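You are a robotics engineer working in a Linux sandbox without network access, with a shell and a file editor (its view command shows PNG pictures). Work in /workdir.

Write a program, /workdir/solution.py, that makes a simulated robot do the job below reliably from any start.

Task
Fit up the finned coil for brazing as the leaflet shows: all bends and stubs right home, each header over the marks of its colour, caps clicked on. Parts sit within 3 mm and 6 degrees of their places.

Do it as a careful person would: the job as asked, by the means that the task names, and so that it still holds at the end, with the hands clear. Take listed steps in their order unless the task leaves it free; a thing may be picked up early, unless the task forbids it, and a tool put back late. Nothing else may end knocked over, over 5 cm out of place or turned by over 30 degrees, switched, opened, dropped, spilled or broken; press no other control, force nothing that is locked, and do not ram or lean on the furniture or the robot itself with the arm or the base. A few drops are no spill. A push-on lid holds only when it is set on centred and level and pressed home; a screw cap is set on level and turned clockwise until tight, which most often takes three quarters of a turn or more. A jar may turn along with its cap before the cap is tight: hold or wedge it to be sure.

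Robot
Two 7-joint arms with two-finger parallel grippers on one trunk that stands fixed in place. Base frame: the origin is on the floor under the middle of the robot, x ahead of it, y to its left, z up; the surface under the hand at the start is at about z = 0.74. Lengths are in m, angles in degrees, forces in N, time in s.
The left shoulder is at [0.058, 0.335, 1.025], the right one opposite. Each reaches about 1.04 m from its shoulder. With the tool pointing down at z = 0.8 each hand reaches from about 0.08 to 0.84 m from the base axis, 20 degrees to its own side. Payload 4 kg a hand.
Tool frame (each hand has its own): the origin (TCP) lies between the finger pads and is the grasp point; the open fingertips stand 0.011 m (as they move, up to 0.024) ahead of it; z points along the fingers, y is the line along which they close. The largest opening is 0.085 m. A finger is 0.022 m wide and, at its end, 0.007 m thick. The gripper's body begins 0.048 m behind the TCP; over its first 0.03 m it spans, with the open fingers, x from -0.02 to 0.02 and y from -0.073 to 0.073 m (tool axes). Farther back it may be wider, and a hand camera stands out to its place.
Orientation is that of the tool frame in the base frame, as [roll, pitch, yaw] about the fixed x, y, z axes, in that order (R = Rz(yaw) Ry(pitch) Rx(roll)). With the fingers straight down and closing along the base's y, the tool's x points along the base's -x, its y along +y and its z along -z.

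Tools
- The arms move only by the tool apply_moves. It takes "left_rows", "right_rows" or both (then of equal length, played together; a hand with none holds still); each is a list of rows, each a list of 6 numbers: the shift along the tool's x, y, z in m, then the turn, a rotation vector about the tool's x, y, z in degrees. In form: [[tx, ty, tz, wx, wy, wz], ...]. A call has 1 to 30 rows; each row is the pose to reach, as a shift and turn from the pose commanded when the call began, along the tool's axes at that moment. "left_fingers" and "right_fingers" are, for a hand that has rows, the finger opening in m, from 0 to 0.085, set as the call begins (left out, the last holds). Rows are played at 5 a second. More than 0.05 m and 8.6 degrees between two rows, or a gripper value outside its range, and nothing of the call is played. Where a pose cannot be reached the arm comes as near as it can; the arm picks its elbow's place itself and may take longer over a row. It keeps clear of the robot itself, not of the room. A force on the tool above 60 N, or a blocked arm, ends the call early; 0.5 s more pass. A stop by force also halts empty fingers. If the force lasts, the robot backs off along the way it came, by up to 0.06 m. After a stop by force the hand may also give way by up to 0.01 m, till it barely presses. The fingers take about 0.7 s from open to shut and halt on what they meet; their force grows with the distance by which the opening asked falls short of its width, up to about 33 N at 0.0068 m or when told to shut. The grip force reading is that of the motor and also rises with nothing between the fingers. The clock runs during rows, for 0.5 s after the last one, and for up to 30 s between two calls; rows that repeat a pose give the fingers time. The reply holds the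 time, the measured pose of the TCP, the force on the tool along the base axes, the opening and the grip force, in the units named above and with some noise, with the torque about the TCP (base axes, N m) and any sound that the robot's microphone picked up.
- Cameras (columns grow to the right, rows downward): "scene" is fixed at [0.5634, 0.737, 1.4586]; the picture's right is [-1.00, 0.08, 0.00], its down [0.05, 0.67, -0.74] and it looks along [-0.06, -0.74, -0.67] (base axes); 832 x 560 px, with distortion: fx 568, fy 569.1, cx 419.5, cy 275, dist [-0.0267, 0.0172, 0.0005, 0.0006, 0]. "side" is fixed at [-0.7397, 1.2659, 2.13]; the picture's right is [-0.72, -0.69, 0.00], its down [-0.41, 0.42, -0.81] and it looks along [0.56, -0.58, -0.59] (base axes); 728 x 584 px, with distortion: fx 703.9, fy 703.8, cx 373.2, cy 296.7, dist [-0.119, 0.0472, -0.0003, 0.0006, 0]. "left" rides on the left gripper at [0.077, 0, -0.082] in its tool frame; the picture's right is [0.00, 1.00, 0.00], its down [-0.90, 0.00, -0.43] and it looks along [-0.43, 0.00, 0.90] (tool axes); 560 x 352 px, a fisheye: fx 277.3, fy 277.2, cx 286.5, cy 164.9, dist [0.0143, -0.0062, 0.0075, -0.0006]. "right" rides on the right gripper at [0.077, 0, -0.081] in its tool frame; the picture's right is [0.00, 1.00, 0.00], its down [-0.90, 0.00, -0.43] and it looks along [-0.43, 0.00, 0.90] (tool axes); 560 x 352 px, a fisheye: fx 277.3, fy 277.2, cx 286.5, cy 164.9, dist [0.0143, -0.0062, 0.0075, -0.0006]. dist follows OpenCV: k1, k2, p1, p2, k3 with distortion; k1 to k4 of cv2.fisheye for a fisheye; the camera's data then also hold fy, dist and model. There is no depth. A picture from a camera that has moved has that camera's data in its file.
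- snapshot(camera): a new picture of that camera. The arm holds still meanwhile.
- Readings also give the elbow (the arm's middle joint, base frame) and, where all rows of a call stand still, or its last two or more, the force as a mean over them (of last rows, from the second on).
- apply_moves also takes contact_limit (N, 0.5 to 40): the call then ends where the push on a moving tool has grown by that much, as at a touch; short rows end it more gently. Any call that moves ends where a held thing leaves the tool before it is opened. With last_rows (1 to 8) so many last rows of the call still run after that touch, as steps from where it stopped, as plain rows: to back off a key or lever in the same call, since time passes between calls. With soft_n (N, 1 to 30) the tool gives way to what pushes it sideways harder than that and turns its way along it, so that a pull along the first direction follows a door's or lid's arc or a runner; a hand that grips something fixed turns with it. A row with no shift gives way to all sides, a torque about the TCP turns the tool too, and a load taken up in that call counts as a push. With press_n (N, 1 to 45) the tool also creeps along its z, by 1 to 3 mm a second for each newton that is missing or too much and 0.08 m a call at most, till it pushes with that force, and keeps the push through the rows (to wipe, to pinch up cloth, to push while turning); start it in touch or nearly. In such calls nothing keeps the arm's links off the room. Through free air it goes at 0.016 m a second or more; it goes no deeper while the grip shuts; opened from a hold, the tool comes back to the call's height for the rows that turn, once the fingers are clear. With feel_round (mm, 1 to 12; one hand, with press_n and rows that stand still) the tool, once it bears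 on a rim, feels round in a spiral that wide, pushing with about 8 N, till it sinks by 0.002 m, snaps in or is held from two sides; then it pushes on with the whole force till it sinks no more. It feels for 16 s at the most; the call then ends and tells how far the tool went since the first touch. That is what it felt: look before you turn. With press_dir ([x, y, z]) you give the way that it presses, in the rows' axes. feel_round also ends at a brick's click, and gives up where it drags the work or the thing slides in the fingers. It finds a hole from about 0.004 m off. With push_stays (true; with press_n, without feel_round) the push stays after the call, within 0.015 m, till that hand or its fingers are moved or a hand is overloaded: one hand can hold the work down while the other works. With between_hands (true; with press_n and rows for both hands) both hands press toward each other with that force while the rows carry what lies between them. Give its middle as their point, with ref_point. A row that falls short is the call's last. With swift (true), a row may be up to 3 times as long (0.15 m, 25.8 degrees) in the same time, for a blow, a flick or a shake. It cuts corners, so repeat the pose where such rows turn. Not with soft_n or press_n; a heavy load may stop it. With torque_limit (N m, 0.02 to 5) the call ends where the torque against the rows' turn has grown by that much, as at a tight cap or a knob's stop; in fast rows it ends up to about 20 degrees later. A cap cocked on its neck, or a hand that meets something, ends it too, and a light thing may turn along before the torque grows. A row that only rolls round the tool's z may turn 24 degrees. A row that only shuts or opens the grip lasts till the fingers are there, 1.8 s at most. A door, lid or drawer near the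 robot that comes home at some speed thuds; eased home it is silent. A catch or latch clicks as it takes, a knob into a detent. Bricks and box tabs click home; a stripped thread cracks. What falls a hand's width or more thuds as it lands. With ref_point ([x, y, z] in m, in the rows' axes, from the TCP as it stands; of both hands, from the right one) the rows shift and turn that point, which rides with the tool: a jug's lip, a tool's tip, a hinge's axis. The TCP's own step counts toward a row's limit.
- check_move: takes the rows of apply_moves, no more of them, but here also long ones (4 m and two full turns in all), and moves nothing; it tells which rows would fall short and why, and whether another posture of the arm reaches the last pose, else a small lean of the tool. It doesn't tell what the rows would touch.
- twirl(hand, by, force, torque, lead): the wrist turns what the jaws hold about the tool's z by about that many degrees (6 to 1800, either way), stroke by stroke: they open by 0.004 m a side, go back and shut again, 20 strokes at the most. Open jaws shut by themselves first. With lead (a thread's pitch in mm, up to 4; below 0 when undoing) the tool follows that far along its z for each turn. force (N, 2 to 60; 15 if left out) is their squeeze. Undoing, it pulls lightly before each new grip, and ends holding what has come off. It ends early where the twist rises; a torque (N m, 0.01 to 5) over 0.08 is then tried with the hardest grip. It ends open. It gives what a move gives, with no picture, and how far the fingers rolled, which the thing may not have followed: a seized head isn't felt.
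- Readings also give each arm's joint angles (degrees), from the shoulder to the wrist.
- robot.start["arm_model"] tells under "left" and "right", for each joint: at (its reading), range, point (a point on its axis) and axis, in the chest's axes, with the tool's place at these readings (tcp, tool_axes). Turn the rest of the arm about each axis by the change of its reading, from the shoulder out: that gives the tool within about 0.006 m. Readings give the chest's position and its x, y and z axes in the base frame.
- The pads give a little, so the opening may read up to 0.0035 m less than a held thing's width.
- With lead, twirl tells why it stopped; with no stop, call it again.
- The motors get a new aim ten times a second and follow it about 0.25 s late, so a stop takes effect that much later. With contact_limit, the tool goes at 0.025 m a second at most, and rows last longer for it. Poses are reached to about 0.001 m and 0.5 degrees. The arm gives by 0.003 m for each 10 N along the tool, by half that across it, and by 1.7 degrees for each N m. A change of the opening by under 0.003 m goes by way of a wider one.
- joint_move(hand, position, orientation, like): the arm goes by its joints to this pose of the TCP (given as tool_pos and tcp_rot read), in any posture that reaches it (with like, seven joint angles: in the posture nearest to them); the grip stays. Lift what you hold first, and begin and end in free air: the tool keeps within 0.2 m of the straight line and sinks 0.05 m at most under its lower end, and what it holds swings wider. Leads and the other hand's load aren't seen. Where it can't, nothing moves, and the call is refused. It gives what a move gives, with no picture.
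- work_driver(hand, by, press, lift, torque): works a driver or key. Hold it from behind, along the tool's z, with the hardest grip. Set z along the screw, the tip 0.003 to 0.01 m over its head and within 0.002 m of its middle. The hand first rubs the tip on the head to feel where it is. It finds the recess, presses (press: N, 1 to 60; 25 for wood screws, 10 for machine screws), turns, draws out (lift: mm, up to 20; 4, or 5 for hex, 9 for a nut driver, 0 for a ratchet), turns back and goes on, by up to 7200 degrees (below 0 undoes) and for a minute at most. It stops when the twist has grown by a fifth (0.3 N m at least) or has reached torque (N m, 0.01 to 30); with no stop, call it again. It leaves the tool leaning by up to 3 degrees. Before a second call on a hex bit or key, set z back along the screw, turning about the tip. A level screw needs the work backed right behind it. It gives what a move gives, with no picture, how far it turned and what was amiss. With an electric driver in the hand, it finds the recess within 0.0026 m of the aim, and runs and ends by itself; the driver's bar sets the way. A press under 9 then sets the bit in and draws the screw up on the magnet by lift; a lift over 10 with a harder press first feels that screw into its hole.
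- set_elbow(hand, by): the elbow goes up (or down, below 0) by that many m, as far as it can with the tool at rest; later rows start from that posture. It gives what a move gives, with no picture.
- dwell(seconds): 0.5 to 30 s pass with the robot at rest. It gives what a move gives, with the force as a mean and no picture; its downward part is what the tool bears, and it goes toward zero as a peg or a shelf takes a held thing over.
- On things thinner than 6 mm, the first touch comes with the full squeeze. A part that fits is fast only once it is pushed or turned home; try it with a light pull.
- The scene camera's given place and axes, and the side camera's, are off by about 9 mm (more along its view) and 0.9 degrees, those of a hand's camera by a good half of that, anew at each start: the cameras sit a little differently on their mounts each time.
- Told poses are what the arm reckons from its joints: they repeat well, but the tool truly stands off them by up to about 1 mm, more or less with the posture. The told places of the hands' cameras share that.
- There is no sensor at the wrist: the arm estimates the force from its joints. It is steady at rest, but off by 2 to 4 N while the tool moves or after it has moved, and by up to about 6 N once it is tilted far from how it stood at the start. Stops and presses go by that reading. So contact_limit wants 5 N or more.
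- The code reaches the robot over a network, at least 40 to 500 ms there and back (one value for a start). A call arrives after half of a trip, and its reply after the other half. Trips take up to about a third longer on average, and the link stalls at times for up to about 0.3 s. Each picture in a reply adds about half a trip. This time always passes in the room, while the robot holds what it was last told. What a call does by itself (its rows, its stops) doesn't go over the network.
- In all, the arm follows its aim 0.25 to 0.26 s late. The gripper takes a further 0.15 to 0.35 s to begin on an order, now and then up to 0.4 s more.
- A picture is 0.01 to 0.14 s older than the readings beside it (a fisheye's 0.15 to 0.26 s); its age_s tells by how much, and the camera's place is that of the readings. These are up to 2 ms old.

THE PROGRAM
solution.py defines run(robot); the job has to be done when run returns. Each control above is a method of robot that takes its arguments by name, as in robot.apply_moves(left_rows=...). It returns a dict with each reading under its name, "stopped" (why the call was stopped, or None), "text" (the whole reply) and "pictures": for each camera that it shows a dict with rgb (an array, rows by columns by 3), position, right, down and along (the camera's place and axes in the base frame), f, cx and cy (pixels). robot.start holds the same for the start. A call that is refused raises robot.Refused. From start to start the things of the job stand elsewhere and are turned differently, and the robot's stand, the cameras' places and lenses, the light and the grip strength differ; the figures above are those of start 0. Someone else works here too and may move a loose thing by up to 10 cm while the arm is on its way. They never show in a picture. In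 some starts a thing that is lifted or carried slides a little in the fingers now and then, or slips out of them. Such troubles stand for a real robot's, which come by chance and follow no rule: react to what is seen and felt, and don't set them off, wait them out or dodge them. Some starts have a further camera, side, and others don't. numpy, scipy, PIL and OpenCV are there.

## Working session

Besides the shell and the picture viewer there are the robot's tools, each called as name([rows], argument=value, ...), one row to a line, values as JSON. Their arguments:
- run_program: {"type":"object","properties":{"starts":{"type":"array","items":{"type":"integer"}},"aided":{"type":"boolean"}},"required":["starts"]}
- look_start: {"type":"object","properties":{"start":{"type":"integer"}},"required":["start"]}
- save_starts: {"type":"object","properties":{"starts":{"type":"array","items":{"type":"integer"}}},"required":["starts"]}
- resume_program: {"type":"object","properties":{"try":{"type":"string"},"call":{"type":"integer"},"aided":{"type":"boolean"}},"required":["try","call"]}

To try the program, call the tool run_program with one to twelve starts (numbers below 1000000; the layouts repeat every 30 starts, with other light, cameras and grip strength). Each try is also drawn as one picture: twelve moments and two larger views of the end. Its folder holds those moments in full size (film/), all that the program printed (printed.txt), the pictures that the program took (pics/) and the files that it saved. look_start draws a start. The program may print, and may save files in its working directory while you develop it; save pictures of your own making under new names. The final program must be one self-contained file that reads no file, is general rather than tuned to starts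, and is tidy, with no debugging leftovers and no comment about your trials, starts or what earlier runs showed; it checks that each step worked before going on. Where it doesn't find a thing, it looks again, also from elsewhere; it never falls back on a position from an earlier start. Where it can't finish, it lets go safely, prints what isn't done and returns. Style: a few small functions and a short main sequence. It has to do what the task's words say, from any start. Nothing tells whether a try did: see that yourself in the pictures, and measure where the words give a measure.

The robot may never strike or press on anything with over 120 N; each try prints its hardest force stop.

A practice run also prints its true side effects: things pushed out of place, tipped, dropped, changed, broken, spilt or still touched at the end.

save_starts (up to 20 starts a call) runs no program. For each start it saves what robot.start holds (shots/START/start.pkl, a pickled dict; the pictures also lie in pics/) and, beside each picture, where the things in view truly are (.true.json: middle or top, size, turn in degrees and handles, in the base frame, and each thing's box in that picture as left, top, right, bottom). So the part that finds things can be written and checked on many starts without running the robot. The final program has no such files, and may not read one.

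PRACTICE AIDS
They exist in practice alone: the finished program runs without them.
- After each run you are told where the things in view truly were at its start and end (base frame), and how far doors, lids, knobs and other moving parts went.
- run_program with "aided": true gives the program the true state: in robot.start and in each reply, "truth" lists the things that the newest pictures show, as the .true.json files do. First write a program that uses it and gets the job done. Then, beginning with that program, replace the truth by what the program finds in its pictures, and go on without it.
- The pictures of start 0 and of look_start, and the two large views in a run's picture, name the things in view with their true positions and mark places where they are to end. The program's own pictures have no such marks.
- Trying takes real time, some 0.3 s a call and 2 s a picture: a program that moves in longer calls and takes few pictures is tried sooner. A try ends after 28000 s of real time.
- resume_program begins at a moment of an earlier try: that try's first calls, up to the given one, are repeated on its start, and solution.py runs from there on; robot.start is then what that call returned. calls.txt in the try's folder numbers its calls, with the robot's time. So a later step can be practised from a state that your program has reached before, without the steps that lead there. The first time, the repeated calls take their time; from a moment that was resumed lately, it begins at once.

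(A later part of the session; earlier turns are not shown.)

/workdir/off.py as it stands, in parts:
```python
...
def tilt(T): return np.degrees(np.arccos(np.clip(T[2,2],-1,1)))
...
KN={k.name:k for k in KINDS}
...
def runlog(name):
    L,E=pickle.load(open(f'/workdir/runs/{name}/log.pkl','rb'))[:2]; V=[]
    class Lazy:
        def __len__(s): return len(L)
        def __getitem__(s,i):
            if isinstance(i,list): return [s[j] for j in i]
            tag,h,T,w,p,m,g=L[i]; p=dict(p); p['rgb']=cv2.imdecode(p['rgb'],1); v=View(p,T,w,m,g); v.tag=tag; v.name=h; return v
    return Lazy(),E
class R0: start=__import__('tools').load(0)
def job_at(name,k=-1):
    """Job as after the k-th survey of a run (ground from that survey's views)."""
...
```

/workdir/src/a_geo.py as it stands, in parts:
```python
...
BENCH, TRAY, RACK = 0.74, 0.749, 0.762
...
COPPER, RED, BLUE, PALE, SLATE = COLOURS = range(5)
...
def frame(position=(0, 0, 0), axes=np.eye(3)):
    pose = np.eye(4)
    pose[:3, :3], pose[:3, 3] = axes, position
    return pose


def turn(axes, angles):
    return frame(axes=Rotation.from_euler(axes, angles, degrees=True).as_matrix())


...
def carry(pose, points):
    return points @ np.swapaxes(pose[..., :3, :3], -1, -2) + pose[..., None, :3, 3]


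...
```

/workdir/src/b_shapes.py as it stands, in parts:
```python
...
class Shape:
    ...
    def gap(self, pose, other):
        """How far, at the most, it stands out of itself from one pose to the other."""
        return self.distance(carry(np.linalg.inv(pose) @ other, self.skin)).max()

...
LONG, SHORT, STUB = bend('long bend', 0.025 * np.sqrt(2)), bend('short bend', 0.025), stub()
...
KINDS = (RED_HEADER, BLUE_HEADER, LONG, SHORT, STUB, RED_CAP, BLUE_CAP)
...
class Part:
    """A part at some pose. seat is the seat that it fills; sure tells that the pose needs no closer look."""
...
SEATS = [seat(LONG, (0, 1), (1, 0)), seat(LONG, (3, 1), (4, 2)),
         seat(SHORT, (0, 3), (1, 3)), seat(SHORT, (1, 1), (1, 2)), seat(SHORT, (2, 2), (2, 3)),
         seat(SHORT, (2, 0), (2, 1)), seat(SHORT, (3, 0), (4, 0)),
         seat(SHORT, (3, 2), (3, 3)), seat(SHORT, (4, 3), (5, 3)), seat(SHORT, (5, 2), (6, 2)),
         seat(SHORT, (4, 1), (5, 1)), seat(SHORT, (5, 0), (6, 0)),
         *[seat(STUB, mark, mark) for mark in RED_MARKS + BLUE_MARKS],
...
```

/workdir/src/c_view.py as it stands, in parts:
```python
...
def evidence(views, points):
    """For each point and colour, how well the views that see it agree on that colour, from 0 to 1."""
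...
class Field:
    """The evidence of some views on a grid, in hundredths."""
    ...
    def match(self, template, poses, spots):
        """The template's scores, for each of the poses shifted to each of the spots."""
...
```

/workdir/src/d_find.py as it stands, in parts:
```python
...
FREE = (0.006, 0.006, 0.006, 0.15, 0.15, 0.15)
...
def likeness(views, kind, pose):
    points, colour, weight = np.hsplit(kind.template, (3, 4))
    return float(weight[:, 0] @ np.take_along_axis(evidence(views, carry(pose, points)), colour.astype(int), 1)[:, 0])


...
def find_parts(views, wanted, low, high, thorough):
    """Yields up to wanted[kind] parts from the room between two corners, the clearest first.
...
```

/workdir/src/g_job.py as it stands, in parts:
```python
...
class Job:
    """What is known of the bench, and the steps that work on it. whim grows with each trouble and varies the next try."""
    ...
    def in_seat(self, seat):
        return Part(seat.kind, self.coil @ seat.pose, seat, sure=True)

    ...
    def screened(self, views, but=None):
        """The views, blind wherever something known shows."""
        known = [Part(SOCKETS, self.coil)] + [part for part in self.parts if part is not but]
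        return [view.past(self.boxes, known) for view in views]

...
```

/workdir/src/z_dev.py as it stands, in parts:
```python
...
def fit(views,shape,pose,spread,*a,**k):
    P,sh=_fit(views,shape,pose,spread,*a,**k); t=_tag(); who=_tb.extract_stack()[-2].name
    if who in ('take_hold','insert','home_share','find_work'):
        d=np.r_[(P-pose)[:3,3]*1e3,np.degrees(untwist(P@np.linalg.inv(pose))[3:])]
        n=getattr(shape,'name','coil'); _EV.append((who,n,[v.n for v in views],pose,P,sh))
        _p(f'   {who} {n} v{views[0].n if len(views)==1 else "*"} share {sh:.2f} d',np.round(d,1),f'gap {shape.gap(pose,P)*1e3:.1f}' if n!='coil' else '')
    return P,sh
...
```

```bash
cd /workdir && cat off.py; cat runs/021_start47/dev.txt | cut -c1-200 | head -150
```

```text
import pickle,glob,sys,time,os
import numpy as np
from tools import truth,save
exec(''.join(open(f).read() for f in sorted(glob.glob('/workdir/src/[a-y]_*.py'))))
Part.spot=property(lambda p:p.heart[:2])
np.set_printoptions(precision=3,suppress=True,linewidth=220)
def survey(s):
    L=pickle.load(open(f'/workdir/sv/{s}.pkl','rb')); M={h:(np.zeros(6),np.ones(3)) for h in ('right','left')}
    return [View(p,T,w,*M[h]) for h,T,w,p in L],M
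STARTS=sorted(int(os.path.basename(f)[:-4]) for f in glob.glob('/workdir/sv/*.pkl'))
def yaw(T): return np.degrees(np.arctan2(T[1,0],T[0,0]))
def calibrated(s):
    V,M=survey(s); f=f'/workdir/tmp/cal{s}.pkl'
    if not os.path.exists(f):
        T=find_coil(V); calibrate(V,T); T=fit(close_to(V,T[:2,3],.4),SOCKETS,T,FLAT)[0]; Lf=find_leaflet([v.past([(T,*COIL_BOX)]) for v in V]); pickle.dump((T,Lf,M),open(f,'wb'))
        return V,T,Lf
    T,Lf,M0=pickle.load(open(f,'rb'))
    for h in M: M[h][0][:]=M0[h][0]; M[h][1][:]=M0[h][1]
    for v in V: v.develop()
    return V,T,Lf
def tilt(T): return np.degrees(np.arccos(np.clip(T[2,2],-1,1)))
def drawbox(im,v,T,lo,hi,col=(0,255,0),k=1):
    c=lattice(*zip(lo,hi))
    for a,b in itertools.combinations(c,2):
        if (a!=b).sum()==1:
            P=carry(T,np.linspace(a,b,20)); uv=v.pixels(P)
            cv2.polylines(im,[(uv*k).round().astype(np.int32)],False,col,1)
def drawshape(im,v,kind,T,col=(0,255,0),k=1,o=(0,0),screens=()):
    P=outline(v,kind,T,2)[0]
    if len(P):
        for q in (v.pixels(P)-o+.5)*k-.5: cv2.circle(im,tuple(q.round().astype(int)),0,col,-1)
def true_parts(s):
    out=[]
    for t in truth(s)[1:]:
        k=[k for k in KINDS if t['name'].startswith(k.name)]
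        if k and t['tilt']==0:
            k=k[0]; out.append((k,frame(t['centre'])@turn('z',t['yaw'])@frame((0,0,-(0.031 if k is STUB else 0.027)))))
    return out
KN={k.name:k for k in KINDS}
def found(s): return [Part(KN[n],P) for n,P in pickle.load(open(f'/workdir/tmp/parts{s}.pkl','rb'))]
def crop(v,kind,P,size=200,what='rgb',draw=True,span=None):
    uv=v.pixels(carry(P,kind.skin)); c=(uv.max(0)+uv.min(0))/2; k=min(8,0.85*size/np.ptp(uv,axis=0).max()) if span is None else span
    o=c-size/2/k
    src=np.clip(v.lens['rgb']*1.3,0,255).astype(np.uint8) if what=='rgb' else (np.clip(np.dstack([v.colours[...,0]+v.colours[...,1],v.colours[...,0]*.8,v.colours[...,2]]),0,1)*255).astype(np.uint8)
    im=cv2.warpAffine(src,np.array([[k,0,k*(.5-o[0])-.5],[0,k,k*(.5-o[1])-.5]]),(size,size),flags=cv2.INTER_CUBIC)
    if draw:
        X,n,off,w=outline(v,kind,P,3)
        for q,ww,of in zip((v.pixels(X)-o+.5)*k-.5,w,off): cv2.circle(im,tuple(q.round().astype(int)),0,(0,255,0) if ww>.5 and abs(of)<1.2 else (255,0,255),-1)
    return im
def bestviews(V,kind,P,n):
    c=carry(P,kind.heart)[0]
    V=[v for v in V if v.sees(carry(P,kind.skin[::20]))[0].mean()>.8]
    return sorted(V,key=lambda v:np.linalg.norm(v.camera[:3,3]-c))[:n]
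def sheet(rows,name='a'):
    w=max(len(r) for r in rows); save(name,np.vstack([np.hstack(r+[r[0]*0]*(w-len(r))) for r in rows if r]))
def runlog(name):
    L,E=pickle.load(open(f'/workdir/runs/{name}/log.pkl','rb'))[:2]; V=[]
    class Lazy:
        def __len__(s): return len(L)
        def __getitem__(s,i):
            if isinstance(i,list): return [s[j] for j in i]
            tag,h,T,w,p,m,g=L[i]; p=dict(p); p['rgb']=cv2.imdecode(p['rgb'],1); v=View(p,T,w,m,g); v.tag=tag; v.name=h; return v
    return Lazy(),E
class R0: start=__import__('tools').load(0)
def job_at(name,k=-1):
    """Job as after the k-th survey of a run (ground from that survey's views)."""
    V,E=runlog(name); e=[e for e in E if e[0]=='survey'][k]; J=Job(R0); J.coil,J.boxes=e[2],e[3]
    J.parts=[J.in_seat(SEATS[i]) for i in e[5]]+[Part(KN[n],P,sure=True) for n,P in e[4]]
    f=f'/workdir/tmp/g_{name}_{e[1][0]}.pkl'
    if os.path.exists(f): J.ground,J.bare,J.wall=pickle.load(open(f,'rb'))
    else:
        J.map_ground(J.screened(V[e[1]])); pickle.dump((J.ground,J.bare,J.wall),open(f,'wb'))
    for a in J.arms: a.pose=a.rest
    return J,V,E
def calls(name): return pickle.load(open(f'/workdir/runs/{name}/log.pkl','rb'))[2]
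   find_work coil v* share 0.94 d [ 3.2 -4.   0.  -0.  -0.   1.1] 
   home_share long bend v* share 0.23 d [ 0.  -0.2 -3.1  0.2 -0.1  0. ] gap 3.3
SURVEY v0-22 filled 0 loose 20 real 137 [('red cap', [0.349, -0.397, 0.75], 0), ('blue cap', [0.436, -0.404, 0.768], 90)]
seat 0 long bend right cost 8.2 direct True from [ 0.3809 -0.2935  0.7495] lean 0 tool lean 0/0 w 0.016 home z 0.8827 real 137
   take_hold long bend v23 share 0.92 d [-0.2  0.1 -0.  -0.  -0.  -0.3] gap 0.4
      252.0 take_hold/grip [ 0.38   -0.2935  0.8017] F [2.9, 0.4, -0.3] w 0.0152  
      263.4 present/travel [ 0.5364 -0.0272  0.9258] F [0.5, -0.7, -0.7] w 0.0 (right hand): the held thing left the tool; the commanded pose is n 
TROUBLE the right arm was held up, or lost its load [ 0.5364 -0.0272  0.9258] after v 23
      264.8 let_go/release/grip [ 0.5364 -0.0272  0.926 ] F [1.3, -1.6, -1.4] w 0.0158  
   find_work coil v* share 0.90 d [-1.7  1.1 -0.  -0.  -0.   1.1] 
   home_share long bend v* share 0.12 d [ 0.  -0.1 -3.2 -0.  -0.4  0.1] gap 3.4
SURVEY v24-52 filled 0 loose 20 real 460 [('red cap', [0.349, -0.397, 0.749], 0), ('blue cap', [0.437, -0.396, 0.76], 0)]
seat 0 long bend left cost 8.8 direct True from [ 0.5351 -0.0439  0.8299] lean 0 tool lean 0/0 w 0.016 home z 0.8827 real 461
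   take_hold long bend v53 share 0.87 d [-0.3 -0.8  0.  -0.  -0.  -0. ] gap 0.8
      590.2 take_hold/grip [ 0.535  -0.0447  0.883 ] F [-0.4, -0.2, 1.9] w 0.0152  
   insert coil v54 share 0.89 d [ 0.1 -0.3  0.   0.  -0.   0.1] 
   lower insert -0.4 off [-0.3 -0.8]
      609.5 insert/push_home [0.5072 0.1215 0.8826] F [0.5, -0.5, 2.3] w 0.0152 in row 8 (left hand): the force on the tool changed by as much as w 
      610.9 release/grip [0.5071 0.1225 0.8827] F [1.8, 1.0, 1.8] w 0.0317  
seat 1 long bend right cost 8.9 direct True from [ 0.4387 -0.2945  0.7495] lean 0 tool lean 0/0 w 0.016 home z 0.8827 real 525
   take_hold long bend v55 share 0.91 d [-0.   0.  -0.  -0.   0.1 -0.1] gap 0.1
      644.2 take_hold/grip [ 0.438  -0.2944  0.8024] F [1.9, 0.2, -0.5] w 0.0152  
   insert coil v56 share 0.90 d [ 0.4  0.3  0.  -0.   0.   0. ] 
   lower insert 0.3 off [-0.2 -0.4]
      666.7 insert/push_home [ 0.5531 -0.0283  0.8831] F [0.0, -1.6, 0.3] w 0.0152 in row 9 (right hand): the force on the tool changed by as much as  
      668.2 release/grip [ 0.5527 -0.0277  0.8827] F [0.5, -1.3, 0.1] w 0.0317  
seat 2 short bend left cost 9.4 direct True from [0.5988 0.2733 0.7495] lean 0 tool lean 15/15 w 0.016 home z 0.8825 real 587
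   take_hold short bend v57 share 0.89 d [ 0.  -0.  -0.1 -0.   0.1 -0.2] gap 0.2
      702.4 take_hold/grip [0.5988 0.2753 0.8023] F [0.7, 0.8, 1.3] w 0.0152  
   insert coil v58 share 0.85 d [-0.6 -0.8  0.   0.  -0.  -0. ] 
   lower insert 2.5 off [0.1 0.8]
      719.3 insert/push_home [0.6326 0.1209 0.885 ] F [-0.7, 0.3, 1.9] w 0.0155 in row 10 (left hand): the force on the tool changed by as much as  
      720.7 release/grip [0.6319 0.121  0.8842] F [-0.2, 0.3, 0.8] w 0.0317  
seat 3 short bend left cost 8.9 direct True from [0.4127 0.275  0.7484] lean 0 tool lean 15/15 w 0.016 home z 0.8825 real 641
   take_hold short bend v59 share 0.85 d [-0.2  0.6  0.   0.   0.1 -1.1] gap 0.9
      744.7 take_hold/grip [0.4132 0.2771 0.8008] F [1.2, -0.2, 1.3] w 0.0152  
   insert coil v60 share 0.84 d [-0.5 -0.2  0.  -0.  -0.   0. ] 
   lower insert -0.4 off [-0.8  0.3]
      770.9 insert/push_home [0.5539 0.0957 0.8819] F [-2.6, 1.1, 3.1] w 0.0152 in row 8 (left hand): the force on the tool changed by as much as w 
      772.3 release/grip [0.5549 0.096  0.8809] F [0.1, 0.0, 0.4] w 0.0317  
seat 4 short bend left cost 8.1 direct True from [0.3508 0.2747 0.7492] lean 0 tool lean 0/0 w 0.016 home z 0.8827 real 696
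   take_hold short bend v61 share 0.90 d [ 0.1  0.2 -0.1  0.1  0.  -1.1] gap 0.6
      789.6 take_hold/grip [0.3517 0.2743 0.8023] F [0.3, 0.8, 1.3] w 0.0155  
   insert coil v62 share 0.87 d [-0.4 -0.4  0.  -0.  -0.   0. ] 
   lower insert 0.2 off [ 0. -1.]
      814.9 insert/push_home [0.6041 0.0431 0.8833] F [0.2, 0.7, 3.2] w 0.0152 in row 9 (left hand): the force on the tool changed by as much as w 
      816.3 release/grip [0.604  0.0433 0.8828] F [-0.3, 0.5, -0.1] w 0.0317  
seat 5 short bend left cost 8.6 direct True from [0.5995 0.3734 0.7496] lean 0 tool lean 15/15 w 0.016 home z 0.8825 real 749
   take_hold short bend v63 share 0.87 d [ 0.1 -0.3  0.  -0.  -0.1  0.1] gap 0.3
      834.6 take_hold/grip [0.6002 0.3747 0.8024] F [0.4, 0.7, 0.9] w 0.0155  
   insert coil v64 share 0.80 d [-0.5 -0.3  0.  -0.   0.   0. ] 
   lower insert 0.5 off [-0.1 -0.1]
      853.8 insert/push_home [0.5061 0.047  0.8832] F [0.1, 1.5, 1.8] w 0.0152 in row 9 (left hand): the force on the tool changed by as much as w 
      855.2 release/grip [0.5061 0.047  0.8832] F [0.4, 1.3, 0.4] w 0.0317  
seat 6 short bend left cost 8.6 direct True from [0.5369 0.2737 0.7496] lean 0 tool lean 15/15 w 0.016 home z 0.8825 real 798
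   take_hold short bend v65 share 0.91 d [-0.7  0.3 -0.1  0.   0.  -0.1] gap 0.8
      874.8 take_hold/grip [0.5364 0.2756 0.8023] F [1.3, 1.1, -0.1] w 0.0152  
      879.4 present/travel [0.5369 0.2763 0.9273] F [2.0, 0.8, 0.8] w 0.0 (left hand): the held thing left the tool; the commanded pose is no 
TROUBLE the left arm was held up, or lost its load [0.5369 0.2763 0.9273] after v 65
      881.0 let_go/release/grip [0.5369 0.2763 0.9272] F [1.4, 0.8, 1.2] w 0.0158  
   find_work coil v* share 0.83 d [-1.8  1.   0.   0.  -0.   1. ] 
   home_share short bend v* share 0.79 d [ 0.1 -0.4  0.4 -0.7 -0.1  0. ] gap 0.6
   home_share short bend v* share 0.78 d [-0.  -0.6  0.4 -0.9  0.1  0.1] gap 0.7
   home_share short bend v* share 0.84 d [ 0.2 -0.2  0.  -0.3  0.3 -0. ] gap 0.5
   home_share short bend v* share 0.86 d [-0.1  0.   0.3 -0.   0.1 -0. ] gap 0.4
   home_share long bend v* share 0.84 d [-0.4 -0.4  0.6 -0.4  0.7  0. ] gap 0.9
   home_share long bend v* share 0.87 d [ 0.1 -0.1  0.1 -0.4  0.1  0. ] gap 0.4
   home_share short bend v* share 0.42 d [-0.3 -0.  -1.9 -0.1 -0.4  0. ] gap 2.0
SURVEY v66-94 filled 6 loose 14 real 993 [('short bend', [0.528, 0.24, 0.763], 92), ('red cap', [0.349, -0.397, 0.75], 0), ('blue cap', [0.435, -0.404, 0.766], 83)]
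seat 6 short bend left cost 9.3 direct True from [0.4747 0.2742 0.7493] lean 0 tool lean 15/15 w 0.016 home z 0.8825 real 993
   take_hold short bend v95 share 0.91 d [-0.1  0.8 -0.   0.  -0.   0.2] gap 0.8
      1194.0 take_hold/grip [0.474  0.277  0.8014] F [1.6, -0.2, 1.3] w 0.0152  
   insert coil v96 share 0.87 d [-0.3  0.2  0.  -0.  -0.  -0. ] 
   lower insert 0.5 off [0.1 0. ]
      1214.0 insert/push_home [ 0.4777 -0.0242  0.8825] F [0.4, 1.0, 1.7] w 0.0152 in row 8 (left hand): the force on the tool changed by as much as w 
      1215.4 release/grip [ 0.477  -0.0252  0.8826] F [1.0, 1.4, 0.2] w 0.0317  
seat 7 short bend left cost 9.5 direct True from [0.4755 0.3742 0.7493] lean 0 tool lean 15/15 w 0.016 home z 0.8825 real 1040
   take_hold short bend v97 share 0.91 d [-0.  -0.9 -0.   0.  -0.1  0.3] gap 0.9
      1238.2 take_hold/grip [0.4757 0.3715 0.8018] F [0.3, -0.1, 2.2] w 0.0155  
   insert coil v98 share 0.86 d [-0.2 -0.3  0.  -0.  -0.   0. ] 
   lower insert 0.8 off [-0.5 -0.4]
      1260.8 insert/push_home [ 0.601  -0.0066  0.8832] F [-1.4, 1.0, 3.6] w 0.0152 in row 9 (left hand): the force on the tool changed by as much as w 
      1262.3 release/grip [ 0.6008 -0.0066  0.8819] F [0.4, 0.5, 2.1] w 0.0317  
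seat 8 short bend left cost 11.0 direct True from [0.4136 0.3745 0.7494] lean 0 tool lean 15/15 w 0.016 home z 0.8825 real 1083
   take_hold short bend v99 share 0.92 d [-0.1 -0.2  0.  -0.  -0.  -0.3] gap 0.4
      1279.9 take_hold/grip [0.414  0.3759 0.8023] F [1.2, 0.6, 1.6] w 0.0155  
   insert coil v100 share 0.85 d [-0.1  0.1 -0.   0.  -0.  -0. ] 
   lower insert 0.7 off [ 0.6 -0.3]
      1304.7 insert/push_home [ 0.6264 -0.0804  0.8837] F [1.4, 0.2, 2.8] w 0.0155 in row 10 (left hand): the force on the tool changed by as much as  
      1306.2 release/grip [ 0.6263 -0.0803  0.8827] F [2.5, 0.7, 0.6] w 0.0317  
seat 9 short bend left cost 9.1 direct True from [0.5374 0.3738 0.7493] lean 0 tool lean 15/15 w 0.016 home z 0.8825 real 1119
   take_hold short bend v101 share 0.92 d [-0.2  0.6 -0.1  0.  -0.1  0.3] gap 0.8
      1335.0 take_hold/grip [0.5376 0.3758 0.8016] F [1.7, -0.3, 0.9] w 0.0152  
   insert coil v102 share 0.91 d [-0.4 -0.1 -0.   0.  -0.   0.1] 
   lower insert 0.4 off [0.2 0.8]
      1358.4 insert/push_home [ 0.574  -0.1279  0.8828] F [1.0, 2.6, 1.4] w 0.0152 in row 10 (left hand): the force on the tool changed by as much as  
      1360.2 release/grip [ 0.5732 -0.1293  0.8815] F [1.3, 1.2, 0.5] w 0.0317  
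seat 10 short bend left cost 11.3 direct True from [0.3517 0.3749 0.7496] lean 0 tool lean 0/0 w 0.016 home z 0.8827 real 1163
   take_hold short bend v103 share 0.84 d [-0.3 -0.2  0.   0.1  0.  -0.7] gap 0.7
      1384.2 take_hold/grip [0.3514 0.3747 0.8025] F [1.5, 0.5, 1.7] w 0.0152  
   insert coil v104 share 0.79 d [ 0.  -0.1  0.  -0.  -0.   0.1] 
   lower insert 0.9 off [-0.4  0. ]
      1412.8 insert/push_home [ 0.5259 -0.0782  0.8838] F [0.1, 1.7, 3.0] w 0.0152 in row 9 (left hand): the force on the tool changed by as much as w 
      1414.3 release/grip [ 0.5259 -0.0782  0.8838] F [1.1, 1.1, 2.4] w 0.0314  
TROUBLE a short bend is not where it was [0.57344657 0.24004409 0.7630359 ] after v 109
   find_work coil v* share 0.79 d [-1.7  1.   0.   0.  -0.   1.1] 
   home_share short bend v* share 0.79 d [-0.  -0.1  0.4 -0.2  0.2  0.4] gap 0.6
   home_share short bend v* share 0.85 d [-0.3 -0.   0.6  0.1  0.4  0.2] gap 0.7
   home_share short bend v* share 0.81 d [-0.2 -0.   0.6 -0.1  0.2  0.2] gap 0.6
   home_share short bend v* share 0.79 d [-0.2 -0.5  0.4 -0.8  0.2  0.1] gap 0.7
   home_share short bend v* share 0.80 d [-0.2 -0.1  0.6  0.1  0.4 -0.1] gap 0.7
   home_share short bend v* share 0.83 d [ 0.1 -0.5  0.5 -0.8 -0.  -0.1] gap 0.7
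   home_share short bend v* share 0.78 d [ 0.  -0.4  0.3 -0.6  0.1 -0.1] gap 0.5
   home_share short bend v* share 0.82 d [ 0.1 -0.3  0.1 -0.5  0.1 -0.2] gap 0.4
   home_share short bend v* share 0.84 d [ 0.1 -0.   0.4 -0.  -0.2 -0. ] gap 0.4
   home_share long bend v* share 0.83 d [-0.1 -0.3  0.7 -0.4  0.3  0. ] gap 0.8
   home_share long bend v* share 0.87 d [ 0.  -0.1  0.1 -0.3 -0.1  0. ] gap 0.3
   home_share short bend v* share 0.39 d [ 0.   0.3 -2.  -0.3 -0.5 -0. ] gap 2.3
SURVEY v110-138 filled 11 loose 9 real 1421 [('short bend', [0.528, 0.24, 0.763], 91), ('red cap', [0.349, -0.398, 0.749], 0), ('blue cap', [0.438, -0.388, 0.768], 98)]
TROUBLE a short bend is not where it was [0.57365015 0.23990898 0.76316694] after v 143
   find_work coil v* share 0.78 d [-1.7  1.1  0.  -0.  -0.   1.1] 
   home_share short bend v* share 0.76 d [-0.1 -0.2  0.5 -0.2  0.3  0.1] gap 0.7
   home_share short bend v* share 0.82 d [-0.1 -0.3  0.4  0.1  0.2 -0.1] gap 0.5
   home_share short bend v* share 0.81 d [-0.2  0.2  0.8 -0.   0.3  0.2] gap 0.9
   home_share short bend v* share 0.83 d [-0.  -0.6  0.2 -0.8  0.4 -0.2] gap 0.7
   home_share short bend v* share 0.77 d [-0.3 -0.4  0.6 -0.2  0.5 -0.1] gap 0.9
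   home_share short bend v* share 0.80 d [-0.  -0.5  0.2 -0.8  0.   0.1] gap 0.5
   home_share short bend v* share 0.80 d [ 0.   0.1  0.2 -0.   0.1 -0. ] gap 0.3
   home_share short bend v* share 0.82 d [ 0.2  0.2  0.1  0.   0.2 -0.3] gap 0.5
   home_share short bend v* share 0.85 d [-0.  -0.1  0.4 -0.2  0.2 -0. ] gap 0.5
   home_share long bend v* share 0.85 d [-0.3 -0.1  0.7  0.   0.5 -0.1] gap 1.0
   home_share long bend v* share 0.85 d [ 0.1 -0.1  0.2 -0.3 -0.2  0. ] gap 0.3
   home_share short bend v* share 0.38 d [ 0.3 -0.  -2.8 -0.3 -0.2 -0.2] gap 3.0
SURVEY v144-172 filled 11 loose 9 real 1634 [('short bend', [0.528, 0.24, 0.763], 92), ('red cap', [0.349, -0.398, 0.75], 0), ('blue cap', [0.436, -0.396, 0.76], 0)]
TROUBLE a short bend is not where it was [0.5734801  0.24015059 0.76330168] after v 177
   find_work coil v* share 0.79 d [-1.7  1.   0.  -0.  -0.   1.1] 
   home_share short bend v* share 0.76 d [-0.2  0.1  0.4 -0.1  0.5  0.2] gap 0.5
   home_share short bend v* share 0.85 d [-0.2 -0.2  0.5 -0.1  0.4  0.3] gap 0.6
   home_share short bend v* share 0.80 d [-0.3 -0.1  0.7 -0.3  0.3 -0.1] gap 1.0
   home_share short bend v* share 0.87 d [-0.1 -0.2  0.3 -0.3  0.3 -0. ] gap 0.5
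   home_share short bend v* share 0.72 d [-0.1 -0.2  0.7 -0.1  0.2 -0.1] gap 0.8
   home_share short bend v* share 0.81 d [ 0.1 -0.4  0.4 -0.7 -0.1  0.1] gap 0.6
   home_share short bend v* share 0.86 d [-0.   0.3  0.4  0.3 -0.   0.2] gap 0.5
   home_share short bend v* share 0.85 d [ 0.   0.1  0.  -0.   0.3 -0.3] gap 0.3
   home_share short bend v* share 0.86 d [ 0.2  0.1  0.4 -0.  -0.2  0.1] gap 0.4
   home_share long bend v* share 0.84 d [-0.5 -0.4  0.7 -0.3  0.7 -0. ] gap 1.0
   home_share long bend v* share 0.85 d [ 0.1 -0.   0.  -0.3 -0.2  0. ] gap 0.2
   home_share short bend v* share 0.36 d [ 0.1 -0.  -1.6 -0.1 -0.1 -0.2] gap 1.7
SURVEY v178-206 filled 11 loose 9 real 1863 [('short bend', [0.528, 0.241, 0.763], 91), ('red cap', [0.349, -0.397, 0.749], 0), ('blue cap', [0.436, -0.388, 0.77], 104)]
   inspect short bend v207-211 lean 91 91 gap 0.3
```

```bash
cd /workdir && sed -n 150,400p runs/021_start47/dev.txt | grep -v "home_share\|lower insert\|release/grip\|push_home" | cut -c1-220; cat c26.py c32.py c36.py
```

```text
   inspect short bend v207-211 lean 91 91 gap 0.3
seat 11 short bend left cost 12.2 direct False from [0.5279 0.2403 0.7633] lean 91 tool lean 0/0 w 0.019 home z 0.7807 real 1899
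   take_hold short bend v212 share 0.86 d [-0.1  0.1 -0.  -0.1 -0.1 -0.2] gap 0.3
      2522.8 take_hold/grip [0.5493 0.2624 0.7869] F [1.1, 1.3, 1.9] w 0.0175  
   lower set_down -14.1 off [0.2 0.5]
   inspect short bend v213-217 lean 92 90 gap 13.0
seat 11 short bend left cost 47.1 direct False from [0.3208 0.1236 0.748 ] lean 90 tool lean 0/0 w 0.016 home z 0.7670 real 1947
   take_hold short bend v218 share 0.76 d [ 0.4 -0.1 -0.1 -0.   0.2  0.1] gap 0.5
      2611.6 take_hold/grip [0.3322 0.0983 0.766 ] F [0.5, 0.4, 2.0] w 0.0165  
   lower set_down -1.1 off [0.  0.2]
   inspect short bend v219-223 lean 90 90 gap 1.1
seat 11 short bend left cost 30.3 direct False from [0.72   0.4186 0.7484] lean 90 tool lean 42/48 w 0.016 home z 0.7702 real 2016
   take_hold short bend v224 share 0.89 d [ 0.2 -0.1 -0.   0.1  0.  -0. ] gap 0.2
      2709.5 take_hold/grip [0.6945 0.3881 0.7675] F [-0.8, 0.1, 3.6] w 0.0165  
   lower set_down -0.1 off [ 0.2 -0.1]
   inspect short bend v225-229 lean 0 0 gap 3.6
seat 11 short bend left cost 9.3 direct True from [0.6986 0.3448 0.7405] lean 0 tool lean 0/0 w 0.016 home z 0.8827 real 2071
   take_hold short bend v230 share 0.89 d [-0.1 -0.2 -0.   0.1 -0.   0.1] gap 0.3
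      2802.6 take_hold/grip [0.699  0.3447 0.7934] F [0.9, 1.0, 0.6] w 0.0152  
      2808.0 present/travel [0.6902 0.2381 0.9647] F [0.9, 1.1, 1.0] w 0.0 (left hand): the held thing left the tool; the commanded pose is no 
TROUBLE the left arm was held up, or lost its load [0.6902 0.2381 0.9647] after v 230
   find_work coil v* share 0.78 d [-1.7  0.9  0.  -0.  -0.   1.1] 
SURVEY v231-259 filled 11 loose 9 real 2262 [('short bend', [0.693, 0.326, 0.749], 90), ('red cap', [0.349, -0.397, 0.75], 0), ('blue cap', [0.436, -0.396, 0.76], 0)]
   inspect short bend v260-264 lean 90 90 gap 0.5
seat 11 short bend left cost 34.7 direct False from [0.6927 0.3258 0.7482] lean 90 tool lean 42/48 w 0.016 home z 0.7702 real 2305
   take_hold short bend v265 share 0.82 d [-0.2  0.1 -0.1 -0.1  0.   0.1] gap 0.3
      3185.2 take_hold/grip [0.6733 0.3606 0.7674] F [2.3, 1.5, 0.8] w 0.0165  
   lower set_down 0.8 off [ 0.2 -0.6]
   inspect short bend v266-270 lean 0 0 gap 5.5
seat 11 short bend right cost 9.1 direct True from [0.3597 0.0868 0.7402] lean 0 tool lean 0/0 w 0.016 home z 0.8827 real 2364
   take_hold short bend v271 share 0.93 d [ 0.1 -0.1 -0.   0.  -0.   0.4] gap 0.3
      3290.8 take_hold/grip [0.3596 0.0871 0.7932] F [2.5, -1.9, -2.2] w 0.0152  
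   insert coil v272 share 0.74 d [ 0.4 -0.   0.  -0.  -0.   0.1] 
seat 12 stub right cost 10.0 direct True from [ 0.3125 -0.2215  0.7383] lean 0 tool lean 15/15 w 0.016 home z 0.8875 real 2400
   take_hold stub v273 share 0.60 d [-0.5  0.  -0.1 -0.1  0.2 -0. ] gap 0.5
      3333.7 take_hold/grip [ 0.3131 -0.2223  0.7962] F [1.3, -2.0, -1.0] w 0.0155  
   insert coil v274 share 0.71 d [-0.3  0.  -0.  -0.  -0.   0. ] 
seat 13 stub right cost 10.7 direct True from [ 0.7512 -0.1586  0.7387] lean 0 tool lean 15/15 w 0.016 home z 0.8875 real 2427
   take_hold stub v275 share 0.59 d [ 0.2  0.1 -0.   0.1  0.  -0. ] gap 0.2
      3375.4 take_hold/grip [ 0.7495 -0.1582  0.7962] F [2.1, 0.4, -2.6] w 0.0155  
   insert coil v276 share 0.71 d [-0.1 -0.1 -0.  -0.   0.   0.1] 
seat 14 stub right cost 9.6 direct True from [ 0.7071 -0.1787  0.7387] lean 0 tool lean 0/0 w 0.016 home z 0.8877 real 2456
   take_hold stub v277 share 0.62 d [-0.1  0.1 -0.   0.   0.2  0. ] gap 0.1
      3414.7 take_hold/grip [ 0.7073 -0.178   0.796 ] F [2.1, -1.9, -0.4] w 0.0155  
   insert coil v278 share 0.71 d [ 0.  -0.1 -0.   0.   0.   0. ] 
seat 15 stub right cost 13.3 direct True from [ 0.7938 -0.2603  0.7387] lean 0 tool lean 15/15 w 0.016 home z 0.8942 real 2497
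   take_hold stub v279 share 0.77 d [ 0.5  0.1 -0.1 -0.2 -0.1 -0. ] gap 0.6
      3458.0 take_hold/grip [ 0.7919 -0.2578  0.8029] F [1.0, -0.1, -3.3] w 0.0155  
   insert coil v280 share 0.77 d [ 0.7  0.4 -0.   0.   0.  -0.1] 
seat 16 red header right cost 9.2 direct True from [ 0.5598 -0.2746  0.7496] lean 0 tool lean 15/15 w 0.022 home z 0.9201 real 2539
   take_hold red header v281 share 0.73 d [-0.9  0.1 -0.  -0.1  0.1 -0.1] gap 1.0
      3506.3 take_hold/grip [ 0.5567 -0.2771  0.7921] F [1.7, -1.7, 0.3] w 0.0221  
   insert coil v282 share 0.80 d [ 0.2  0.5  0.  -0.  -0.  -0.1] 
seat 17 blue header right cost 10.6 direct True from [ 0.6535 -0.3348  0.7498] lean 0 tool lean 30/30 w 0.028 home z 0.9213 real 2585
   take_hold blue header v283 share 0.86 d [-0.6  0.5  0.3  0.1 -0.   0.3] gap 1.1
      3569.1 take_hold/grip [ 0.6516 -0.3281  0.794 ] F [4.5, -0.9, 0.0] w 0.0281  
   insert coil v284 share 0.84 d [-0.7  0.5 -0.  -0.  -0.   0. ] 
   inspect red cap v285-289 lean 0 0 gap 2.1
seat 18 red cap right cost 50.7 direct False from [ 0.3489 -0.3971  0.7481] lean 0 tool lean 0/0 w 0.022 home z 0.7736 real 2646
   take_hold red cap v290 share 0.67 d [-1.  -0.4  0.1 -0.  -0.  -0. ] gap 1.0
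      3658.4 take_hold/grip [ 0.3482 -0.3976  0.7822] F [2.6, -0.6, -2.0] w 0.0224  
   lower set_down -0.9 off [1.  0.1]
   inspect red cap v291-295 lean 0 0 gap 1.3
seat 18 red cap left cost 16.2 direct True from [ 0.382 -0.011  0.739] lean 0 tool lean 0/0 w 0.022 home z 0.9546 real 2703
   take_hold red cap v296 share 0.10 d [0. 0. 0. 0. 0. 0.] gap 0.0
TROUBLE a red cap is not where it was [ 0.38197194 -0.01096847  0.74614568] after v 296
   find_work coil v* share 0.78 d [-1.5  1.2  0.   0.   0.   1.1] 
SURVEY v297-325 filled 18 loose 2 real 2922 [('red cap', [0.431, 0.03, 0.739], 0), ('blue cap', [0.437, -0.396, 0.761], 0)]
   inspect red cap v326-330 lean 0 0 gap 0.8
seat 18 red cap left cost 20.1 direct True from [0.4303 0.0302 0.7399] lean 0 tool lean 15/15 w 0.022 home z 0.9539 real 2971
   take_hold red cap v331 share 0.77 d [-0.3  0.1 -0.   0.  -0.   0. ] gap 0.3
      4147.0 take_hold/grip [0.4254 0.0305 0.7671] F [2.1, 1.3, 1.5] w 0.0221  
   insert coil v332 share 0.80 d [ 0.1 -0.2  0.  -0.  -0.  -0.1] 
      4162.9 insert/feel_in [0.5301 0.144  0.9553] F [1.0, 1.1, 0.6] w 0.0221 in row 17 (left hand): the force on the tool changed by as much as  snap
   inspect blue cap v333-337 lean 0 0 gap 0.4
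seat 19 blue cap right cost 17.8 direct True from [ 0.4365 -0.3956  0.7603] lean 0 tool lean 0/0 w 0.022 home z 0.9636 real 3035
   take_hold blue cap v338 share 0.75 d [-0.4 -0.2  0.  -0.   0.   0. ] gap 0.5
      4241.6 take_hold/grip [ 0.4366 -0.3958  0.7908] F [3.3, -0.4, -1.9] w 0.0221  
   insert coil v339 share 0.77 d [-0.   0.4  0.  -0.  -0.  -0. ] 
      4262.4 insert/feel_in [ 0.5737 -0.1542  0.9637] F [1.8, -0.1, -1.1] w 0.0221 in row 18 (right hand): the force on the tool changed by as much as snap
   find_work coil v* share 0.76 d [ 3.4  1.2  0.  -0.   0.   1.1] 
SURVEY v340-363 filled 20 loose 0 real 3220 []
from off import *
# crops round the result of inspect events: run:firstview[:firstview...]
rows=[]
for a in sys.argv[1:]:
    name,*ii=a.split(':'); V,E=runlog(name)
    for i in ii:
        e=[e for e in E if e[0]=='inspect' and e[2] and e[2][0]==int(i)][0]; k=KN[e[1]]
        r=[crop(v,k,e[4],size=200,span=(4 if 'cap' in k.name else 1.3)) for v in V[e[2]+[e[2][-1]+1]]]; cv2.putText(r[0],f'{name[4:]} v{i} t{tilt(e[4]):.0f}',(2,12),0,.45,(255,255,0),1); rows.append(r)
sheet(rows)
from off import *
from multiprocessing import Pool
def one(name):
    V,E=runlog(name); out=[]; J=Job(R0); n=0; seen=set()
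    for e in E:
        if e[0]=='survey': J.coil,J.boxes=e[2],e[3]; J.parts=[J.in_seat(SEATS[i]) for i in e[5]]+[Part(KN[n],P) for n,P in e[4]]
        if e[0]=='inspect' and e[2] and (FILTER in e[1]):
            k=KN[e[1]]; part=Part(k,e[3]); key=(e[1],*(part.heart*100).round())
            if key in seen or len(seen)>9: continue
            seen.add(key); t0=time.time()
            keep=J.parts; J.parts=[p for p in keep if p.seat or (p.kind is k and np.linalg.norm(p.heart-part.heart)>.02) or KINDS.index(p.kind)>KINDS.index(k)>1 or ('header' in p.kind.name and k.colour==COPPER and p.kind is not k)]
            views=J.screened(V[e[2]]); J.parts=keep
            F=list(find_parts(views,collections.Counter([k]),np.maximum(part.heart-.09,(-1,-1,BENCH)),part.heart+(.09,.09,.06),True))
            P=F[0].pose if F else e[4]; g=k.gap(P,e[4]); dt=abs(tilt(P)-tilt(e[4]))
            odd=not F or g>.002 or (dt>10 and k is not STUB)
            txt=f'{name[4:]} v{e[2][0]} {k.name} t{tilt(e[4]):.0f}->'+(f'{tilt(P):.0f} gap {g*1e3:.1f}' if F else 'NONE')+f' {time.time()-t0:.0f}s'
            ims=None
            if odd:
                ims=[crop(v,k,P,size=150,span=(3.2 if 'cap' in k.name else None)) for v in views][:4]; ims+=[ims[0]*0]*(4-len(ims)); cv2.putText(ims[0],f'{name[9:]} v{e[2][0]} t{tilt(e[4]):.0f}>{tilt(P):.0f}',(2,12),0,.4,(255,255,0),1)
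            out.append((txt,ims))
    return out
FILTER=sys.argv[1]
if __name__=='__main__':
    names=sys.argv[2:] or sorted(os.path.basename(os.path.dirname(f)) for f in glob.glob('runs/01[5-9]_*/log.pkl')); rows=[]
    for out in Pool(2).imap(one,names):
        print(' | '.join(t for t,_ in out),flush=True); rows+=[i for _,i in out if i]
    rows=[sum(rows[i:i+2],[]) for i in range(0,len(rows),2)]
    if rows: sheet(rows)
from off import *
# show views of a run big: run:view...
ims=[]
for a in sys.argv[1:]:
    n,*ii=a.split(':'); V,E=runlog(n)
    for i in ii:
        v=V[int(i)]; im=cv2.resize(v.lens['rgb'],None,fx=1.15,fy=1.15); cv2.putText(im,f'{n[4:]} v{i} {v.tag}',(4,16),0,.5,(255,255,0),1); ims.append(im)
sheet([ims[i:i+2] for i in range(0,len(ims),2)])
```

```bash
cd /workdir && python c36.py 021_start47:105:106:107:108:109 && ls tmp/a.png
```

```text
tmp/a.png
```

View /workdir/tmp/a.png

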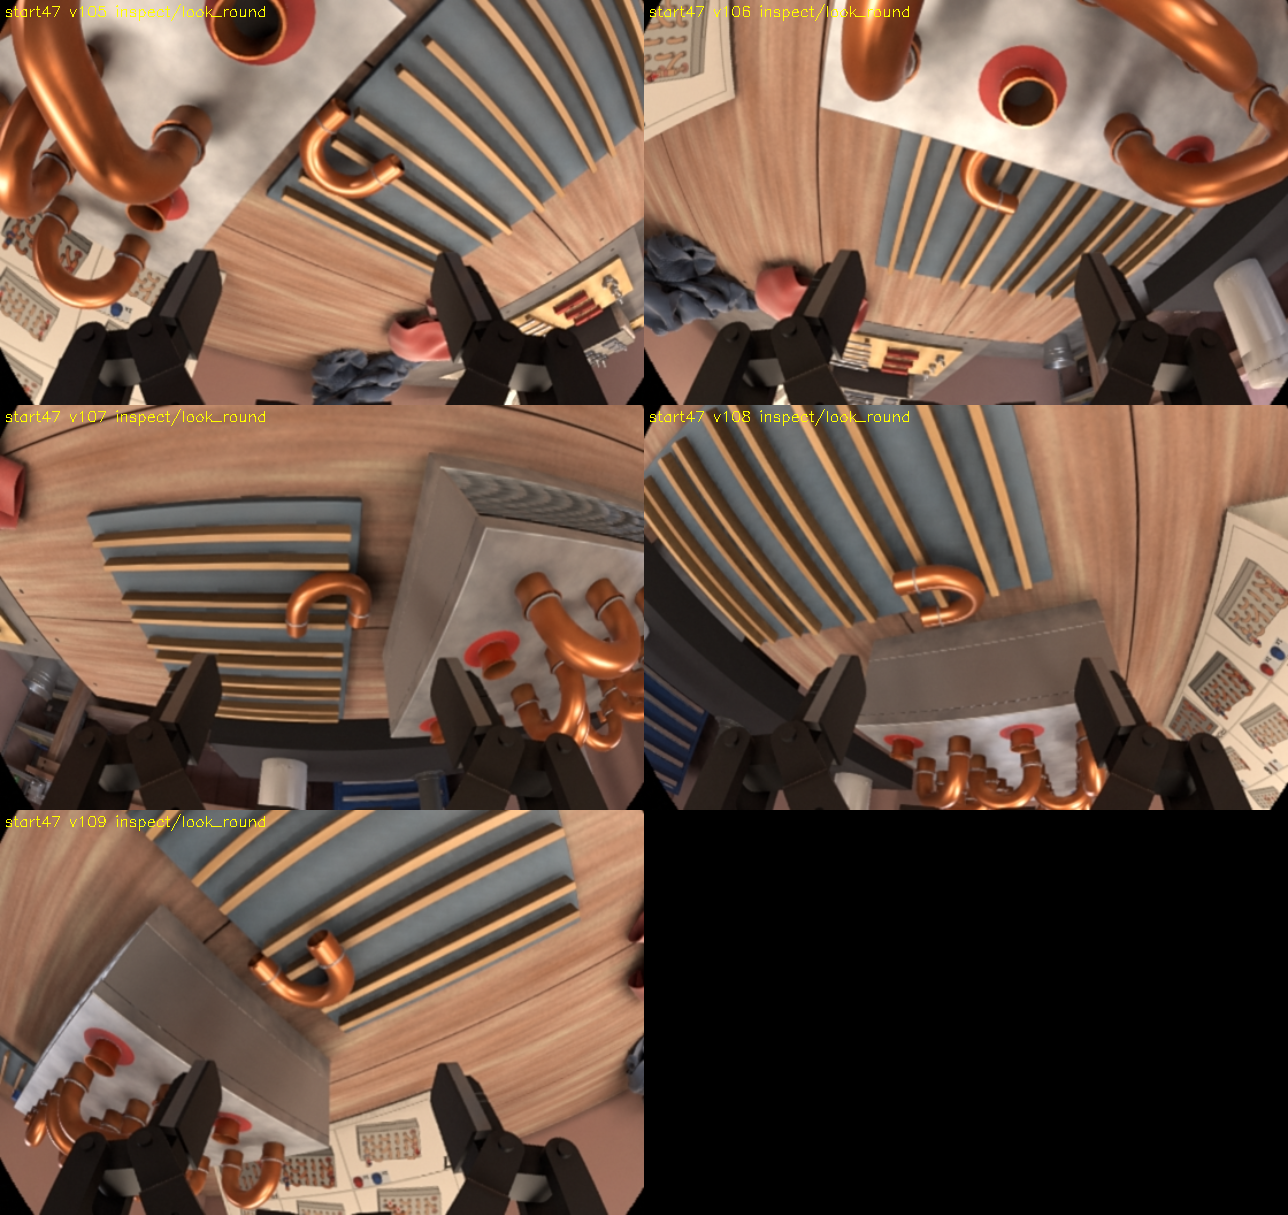

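```bash
cd /workdir && cat > c55.py <<'EOF'
from off import *
J,V,E=job_at('021_start47',3)
part=[p for p in J.parts if not p.seat and p.kind is SHORT][0]
print(part.pose, part.heart)
for vs in ([105,106,107,108,109],[139,140,141,142,143],[173,174,175,176,177],[207,208,209,210,211]):
    views=J.screened(V[vs],but=part)
    kind=SHORT
    P,sh=fit(views,kind,part.pose,FREE); print('direct fit',sh,'likeness',likeness(views,kind,P),'gap',kind.gap(P,part.pose))
    low=np.maximum(part.heart-.09,(-1,-1,BENCH))
    field=Field(views,low,part.heart+(.09,.09,.06),.004)
    poses=np.array([turn('z', yaw) @ way @ frame(-kind.heart) for way in kind.tumbles for yaw in range(0, 360, 12)])
    spots=field.spots(kind.colour,4000); scores=field.match(kind.template,poses,spots)
    print(len(spots),scores.max(),spots[scores.max(0).argmax()], field.values[...,0].max())
    print('ev',evidence(views,carry(P,kind.cores[:,:3]))[:,0].round(2))
EOF
python c55.py
```

```text
[[ 0.093 -0.014  0.996  0.528]
 [ 0.957 -0.274 -0.093  0.24 ]
 [ 0.274  0.962 -0.012  0.763]
 [ 0.     0.     0.     1.   ]] [0.574 0.24  0.763]
direct fit 0.77940506 likeness 0.4664529052487165 gap 0.0008135897659286816
782 0.4916212 [0.576 0.234 0.76 ] 82
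ev [0.26 0.18 0.52 0.44 0.67 0.67 0.68 0.7  0.75 0.69 0.65 0.59 0.67 0.78 0.79 0.83 0.83 0.78 0.53 0.3  0.44 0.44 0.44 0.44 0.44 0.44 0.44 0.44 0.21 0.22 0.38 0.38 0.18 0.22 0.71 0.62 0.19 0.08 0.05 0.53 0.42 0.17 0.16
 0.19]
direct fit 0.75654656 likeness 0.49255628216902325 gap 0.0008420022457085296
777 0.49762118 [0.576 0.234 0.76 ] 82
ev [0.2  0.22 0.47 0.77 0.71 0.65 0.69 0.77 0.66 0.67 0.71 0.73 0.83 0.83 0.83 0.83 0.83 0.83 0.53 0.44 0.44 0.44 0.44 0.44 0.44 0.44 0.44 0.35 0.2  0.21 0.32 0.33 0.15 0.1  0.75 0.72 0.16 0.22 0.11 0.59 0.37 0.19 0.23
 0.14]
direct fit 0.75512403 likeness 0.5062964119839086 gap 0.0006982347786039182
807 0.510197 [0.576 0.238 0.764] 82
ev [0.27 0.27 0.48 0.68 0.59 0.75 0.74 0.68 0.77 0.75 0.76 0.76 0.81 0.83 0.83 0.83 0.83 0.83 0.58 0.44 0.44 0.44 0.44 0.44 0.44 0.44 0.43 0.4  0.21 0.32 0.48 0.56 0.21 0.18 0.73 0.79 0.18 0.22 0.15 0.58 0.44 0.21 0.14
 0.2 ]
direct fit 0.7511266 likeness 0.4879386922976912 gap 0.0007271410846146596
799 0.49428788 [0.576 0.234 0.76 ] 82
ev [0.35 0.23 0.64 0.72 0.69 0.7  0.76 0.78 0.62 0.6  0.59 0.55 0.7  0.73 0.82 0.82 0.83 0.82 0.52 0.44 0.44 0.44 0.44 0.44 0.44 0.44 0.44 0.44 0.33 0.24 0.42 0.37 0.2  0.26 0.76 0.73 0.3  0.17 0.13 0.57 0.56 0.23 0.25
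 0.23]
```

```bash
cd /workdir && cat > c55.py <<'EOF'
import off
from off import *
J,V,E=job_at('021_start47',3)
part=[p for p in J.parts if not p.seat and p.kind is SHORT][0]
_fr=off.fit_resting
def fr(views,kind,starts,enough):
    print(len(starts),'starts; gaps',[round(kind.gap(s,part.pose)*1e3) for s in starts])
    r=_fr(views,kind,starts,enough); print('  ->',r[1],kind.gap(r[0],part.pose),likeness(views,kind,r[0])); return r
off.fit_resting=fr
for vs in ([105,106,107,108,109],[207,208,209,210,211]):
    views=J.screened(V[vs],but=part)
    low=np.maximum(part.heart-.09,(-1,-1,BENCH))
    print(list(find_parts(views,collections.Counter([SHORT]),low,part.heart+(.09,.09,.06),True)))
print(len(SHORT.tumbles))
EOF
python c55.py
```

```text
30 starts; gaps [11, 13, 22, 18, 17, 23, 21, 20, 29, 42, 31, 36, 32, 35, 29, 25, 38, 34, 46, 36, 32, 41, 34, 39, 38, 27, 43, 34, 40, 36]
  -> 0.44877443 0.0039269724381194695 0.47620177629869437
30 starts; gaps [13, 29, 18, 34, 18, 38, 36, 15, 48, 23, 41, 25, 45, 34, 29, 31, 29, 19, 38, 39, 45, 48, 46, 29, 48, 42, 48, 37, 51, 41]
  -> 0.45520213 0.015949012247442166 0.4435889647241724
21 starts; gaps [24, 28, 35, 25, 38, 38, 38, 33, 50, 44, 21, 43, 28, 47, 44, 42, 37, 47, 25, 19, 50]
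  -> 0.4027641 0.022574314443942065 0.3458502560389179
30 starts; gaps [29, 29, 27, 41, 35, 25, 39, 29, 22, 54, 38, 36, 24, 33, 41, 49, 28, 38, 39, 47, 30, 49, 38, 38, 49, 48, 41, 56, 46, 51]
  -> 0.24931602 0.02751172505311169 0.420031769749899
[]
30 starts; gaps [11, 13, 22, 16, 17, 21, 20, 23, 26, 42, 31, 32, 36, 38, 29, 32, 25, 33, 41, 32, 39, 31, 43, 47, 39, 43, 36, 27, 41, 48]
  -> 0.45642975 0.0034303861240244696 0.4976702602057644
30 starts; gaps [23, 18, 11, 34, 26, 39, 26, 15, 36, 37, 26, 33, 48, 34, 42, 29, 25, 50, 50, 41, 50, 31, 34, 41, 42, 27, 46, 49, 50, 33]
  -> 0.43390927 0.014125033400725254 0.4512664329556918
30 starts; gaps [29, 26, 39, 27, 25, 39, 29, 26, 25, 36, 38, 36, 54, 33, 41, 39, 49, 28, 38, 38, 47, 42, 31, 51, 46, 38, 44, 49, 51, 57]
  -> 0.27085587 0.02853423562459461 0.4399946391503115
24 starts; gaps [45, 28, 49, 35, 25, 26, 52, 56, 47, 34, 49, 30, 52, 45, 44, 26, 54, 47, 53, 44, 30, 52, 21, 54]
  -> 0.3504395348388095 0.05015414556495853 0.24029533000130235
[]
27
```

```bash
cd /workdir && cat > c56.py <<'EOF'
import off
from off import *
from multiprocessing import Pool
# convergence of the thorough search: gain in share from polishing
def one(name):
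    V,E=runlog(name); out=[]; J=Job(R0); seen=set()
    for e in E:
        if e[0]=='survey': J.coil,J.boxes=e[2],e[3]; J.parts=[J.in_seat(SEATS[i]) for i in e[5]]+[Part(KN[n],P) for n,P in e[4]]
        if e[0]=='inspect' and e[2] and 'cap' not in e[1]:
            k=KN[e[1]]; part=Part(k,e[4]); key=(e[1],*(part.heart*100).round())
            if key in seen or len(seen)>5: continue
            seen.add(key); t0=time.time()
            keep=J.parts; J.parts=[p for p in keep if p.seat or (p.kind is k and np.linalg.norm(p.heart-part.heart)>.02) or KINDS.index(p.kind)>KINDS.index(k)>1 or ('header' in p.kind.name and k.colour==COPPER and p.kind is not k)]
            views=J.screened(V[e[2]]); J.parts=keep
            P,s0=fit(views,k,e[4],FREE,(3,)); P2,s2=fit(views,k,e[4],FREE,(10,7,5,3,3))
            out.append(f'{name[4:]} v{e[2][0]} {k.name} t{tilt(e[4]):.0f} share {s0:.2f}->{s2:.2f} gap {k.gap(P2,e[4])*1e3:.1f}')
    return out
if __name__=='__main__':
    names=sys.argv[1:] or sorted(os.path.basename(os.path.dirname(f)) for f in glob.glob('runs/02[01]_*/log.pkl')+glob.glob('runs/01[89]_*/log.pkl'))
    for out in Pool(2).imap(one,names):
        for o in out: print(o,flush=True)
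EOF
OMP_NUM_THREADS=1 OPENBLAS_NUM_THREADS=1 python c56.py | awk '{print}' | column -c 200
```

```text
bash: column: command not found
```

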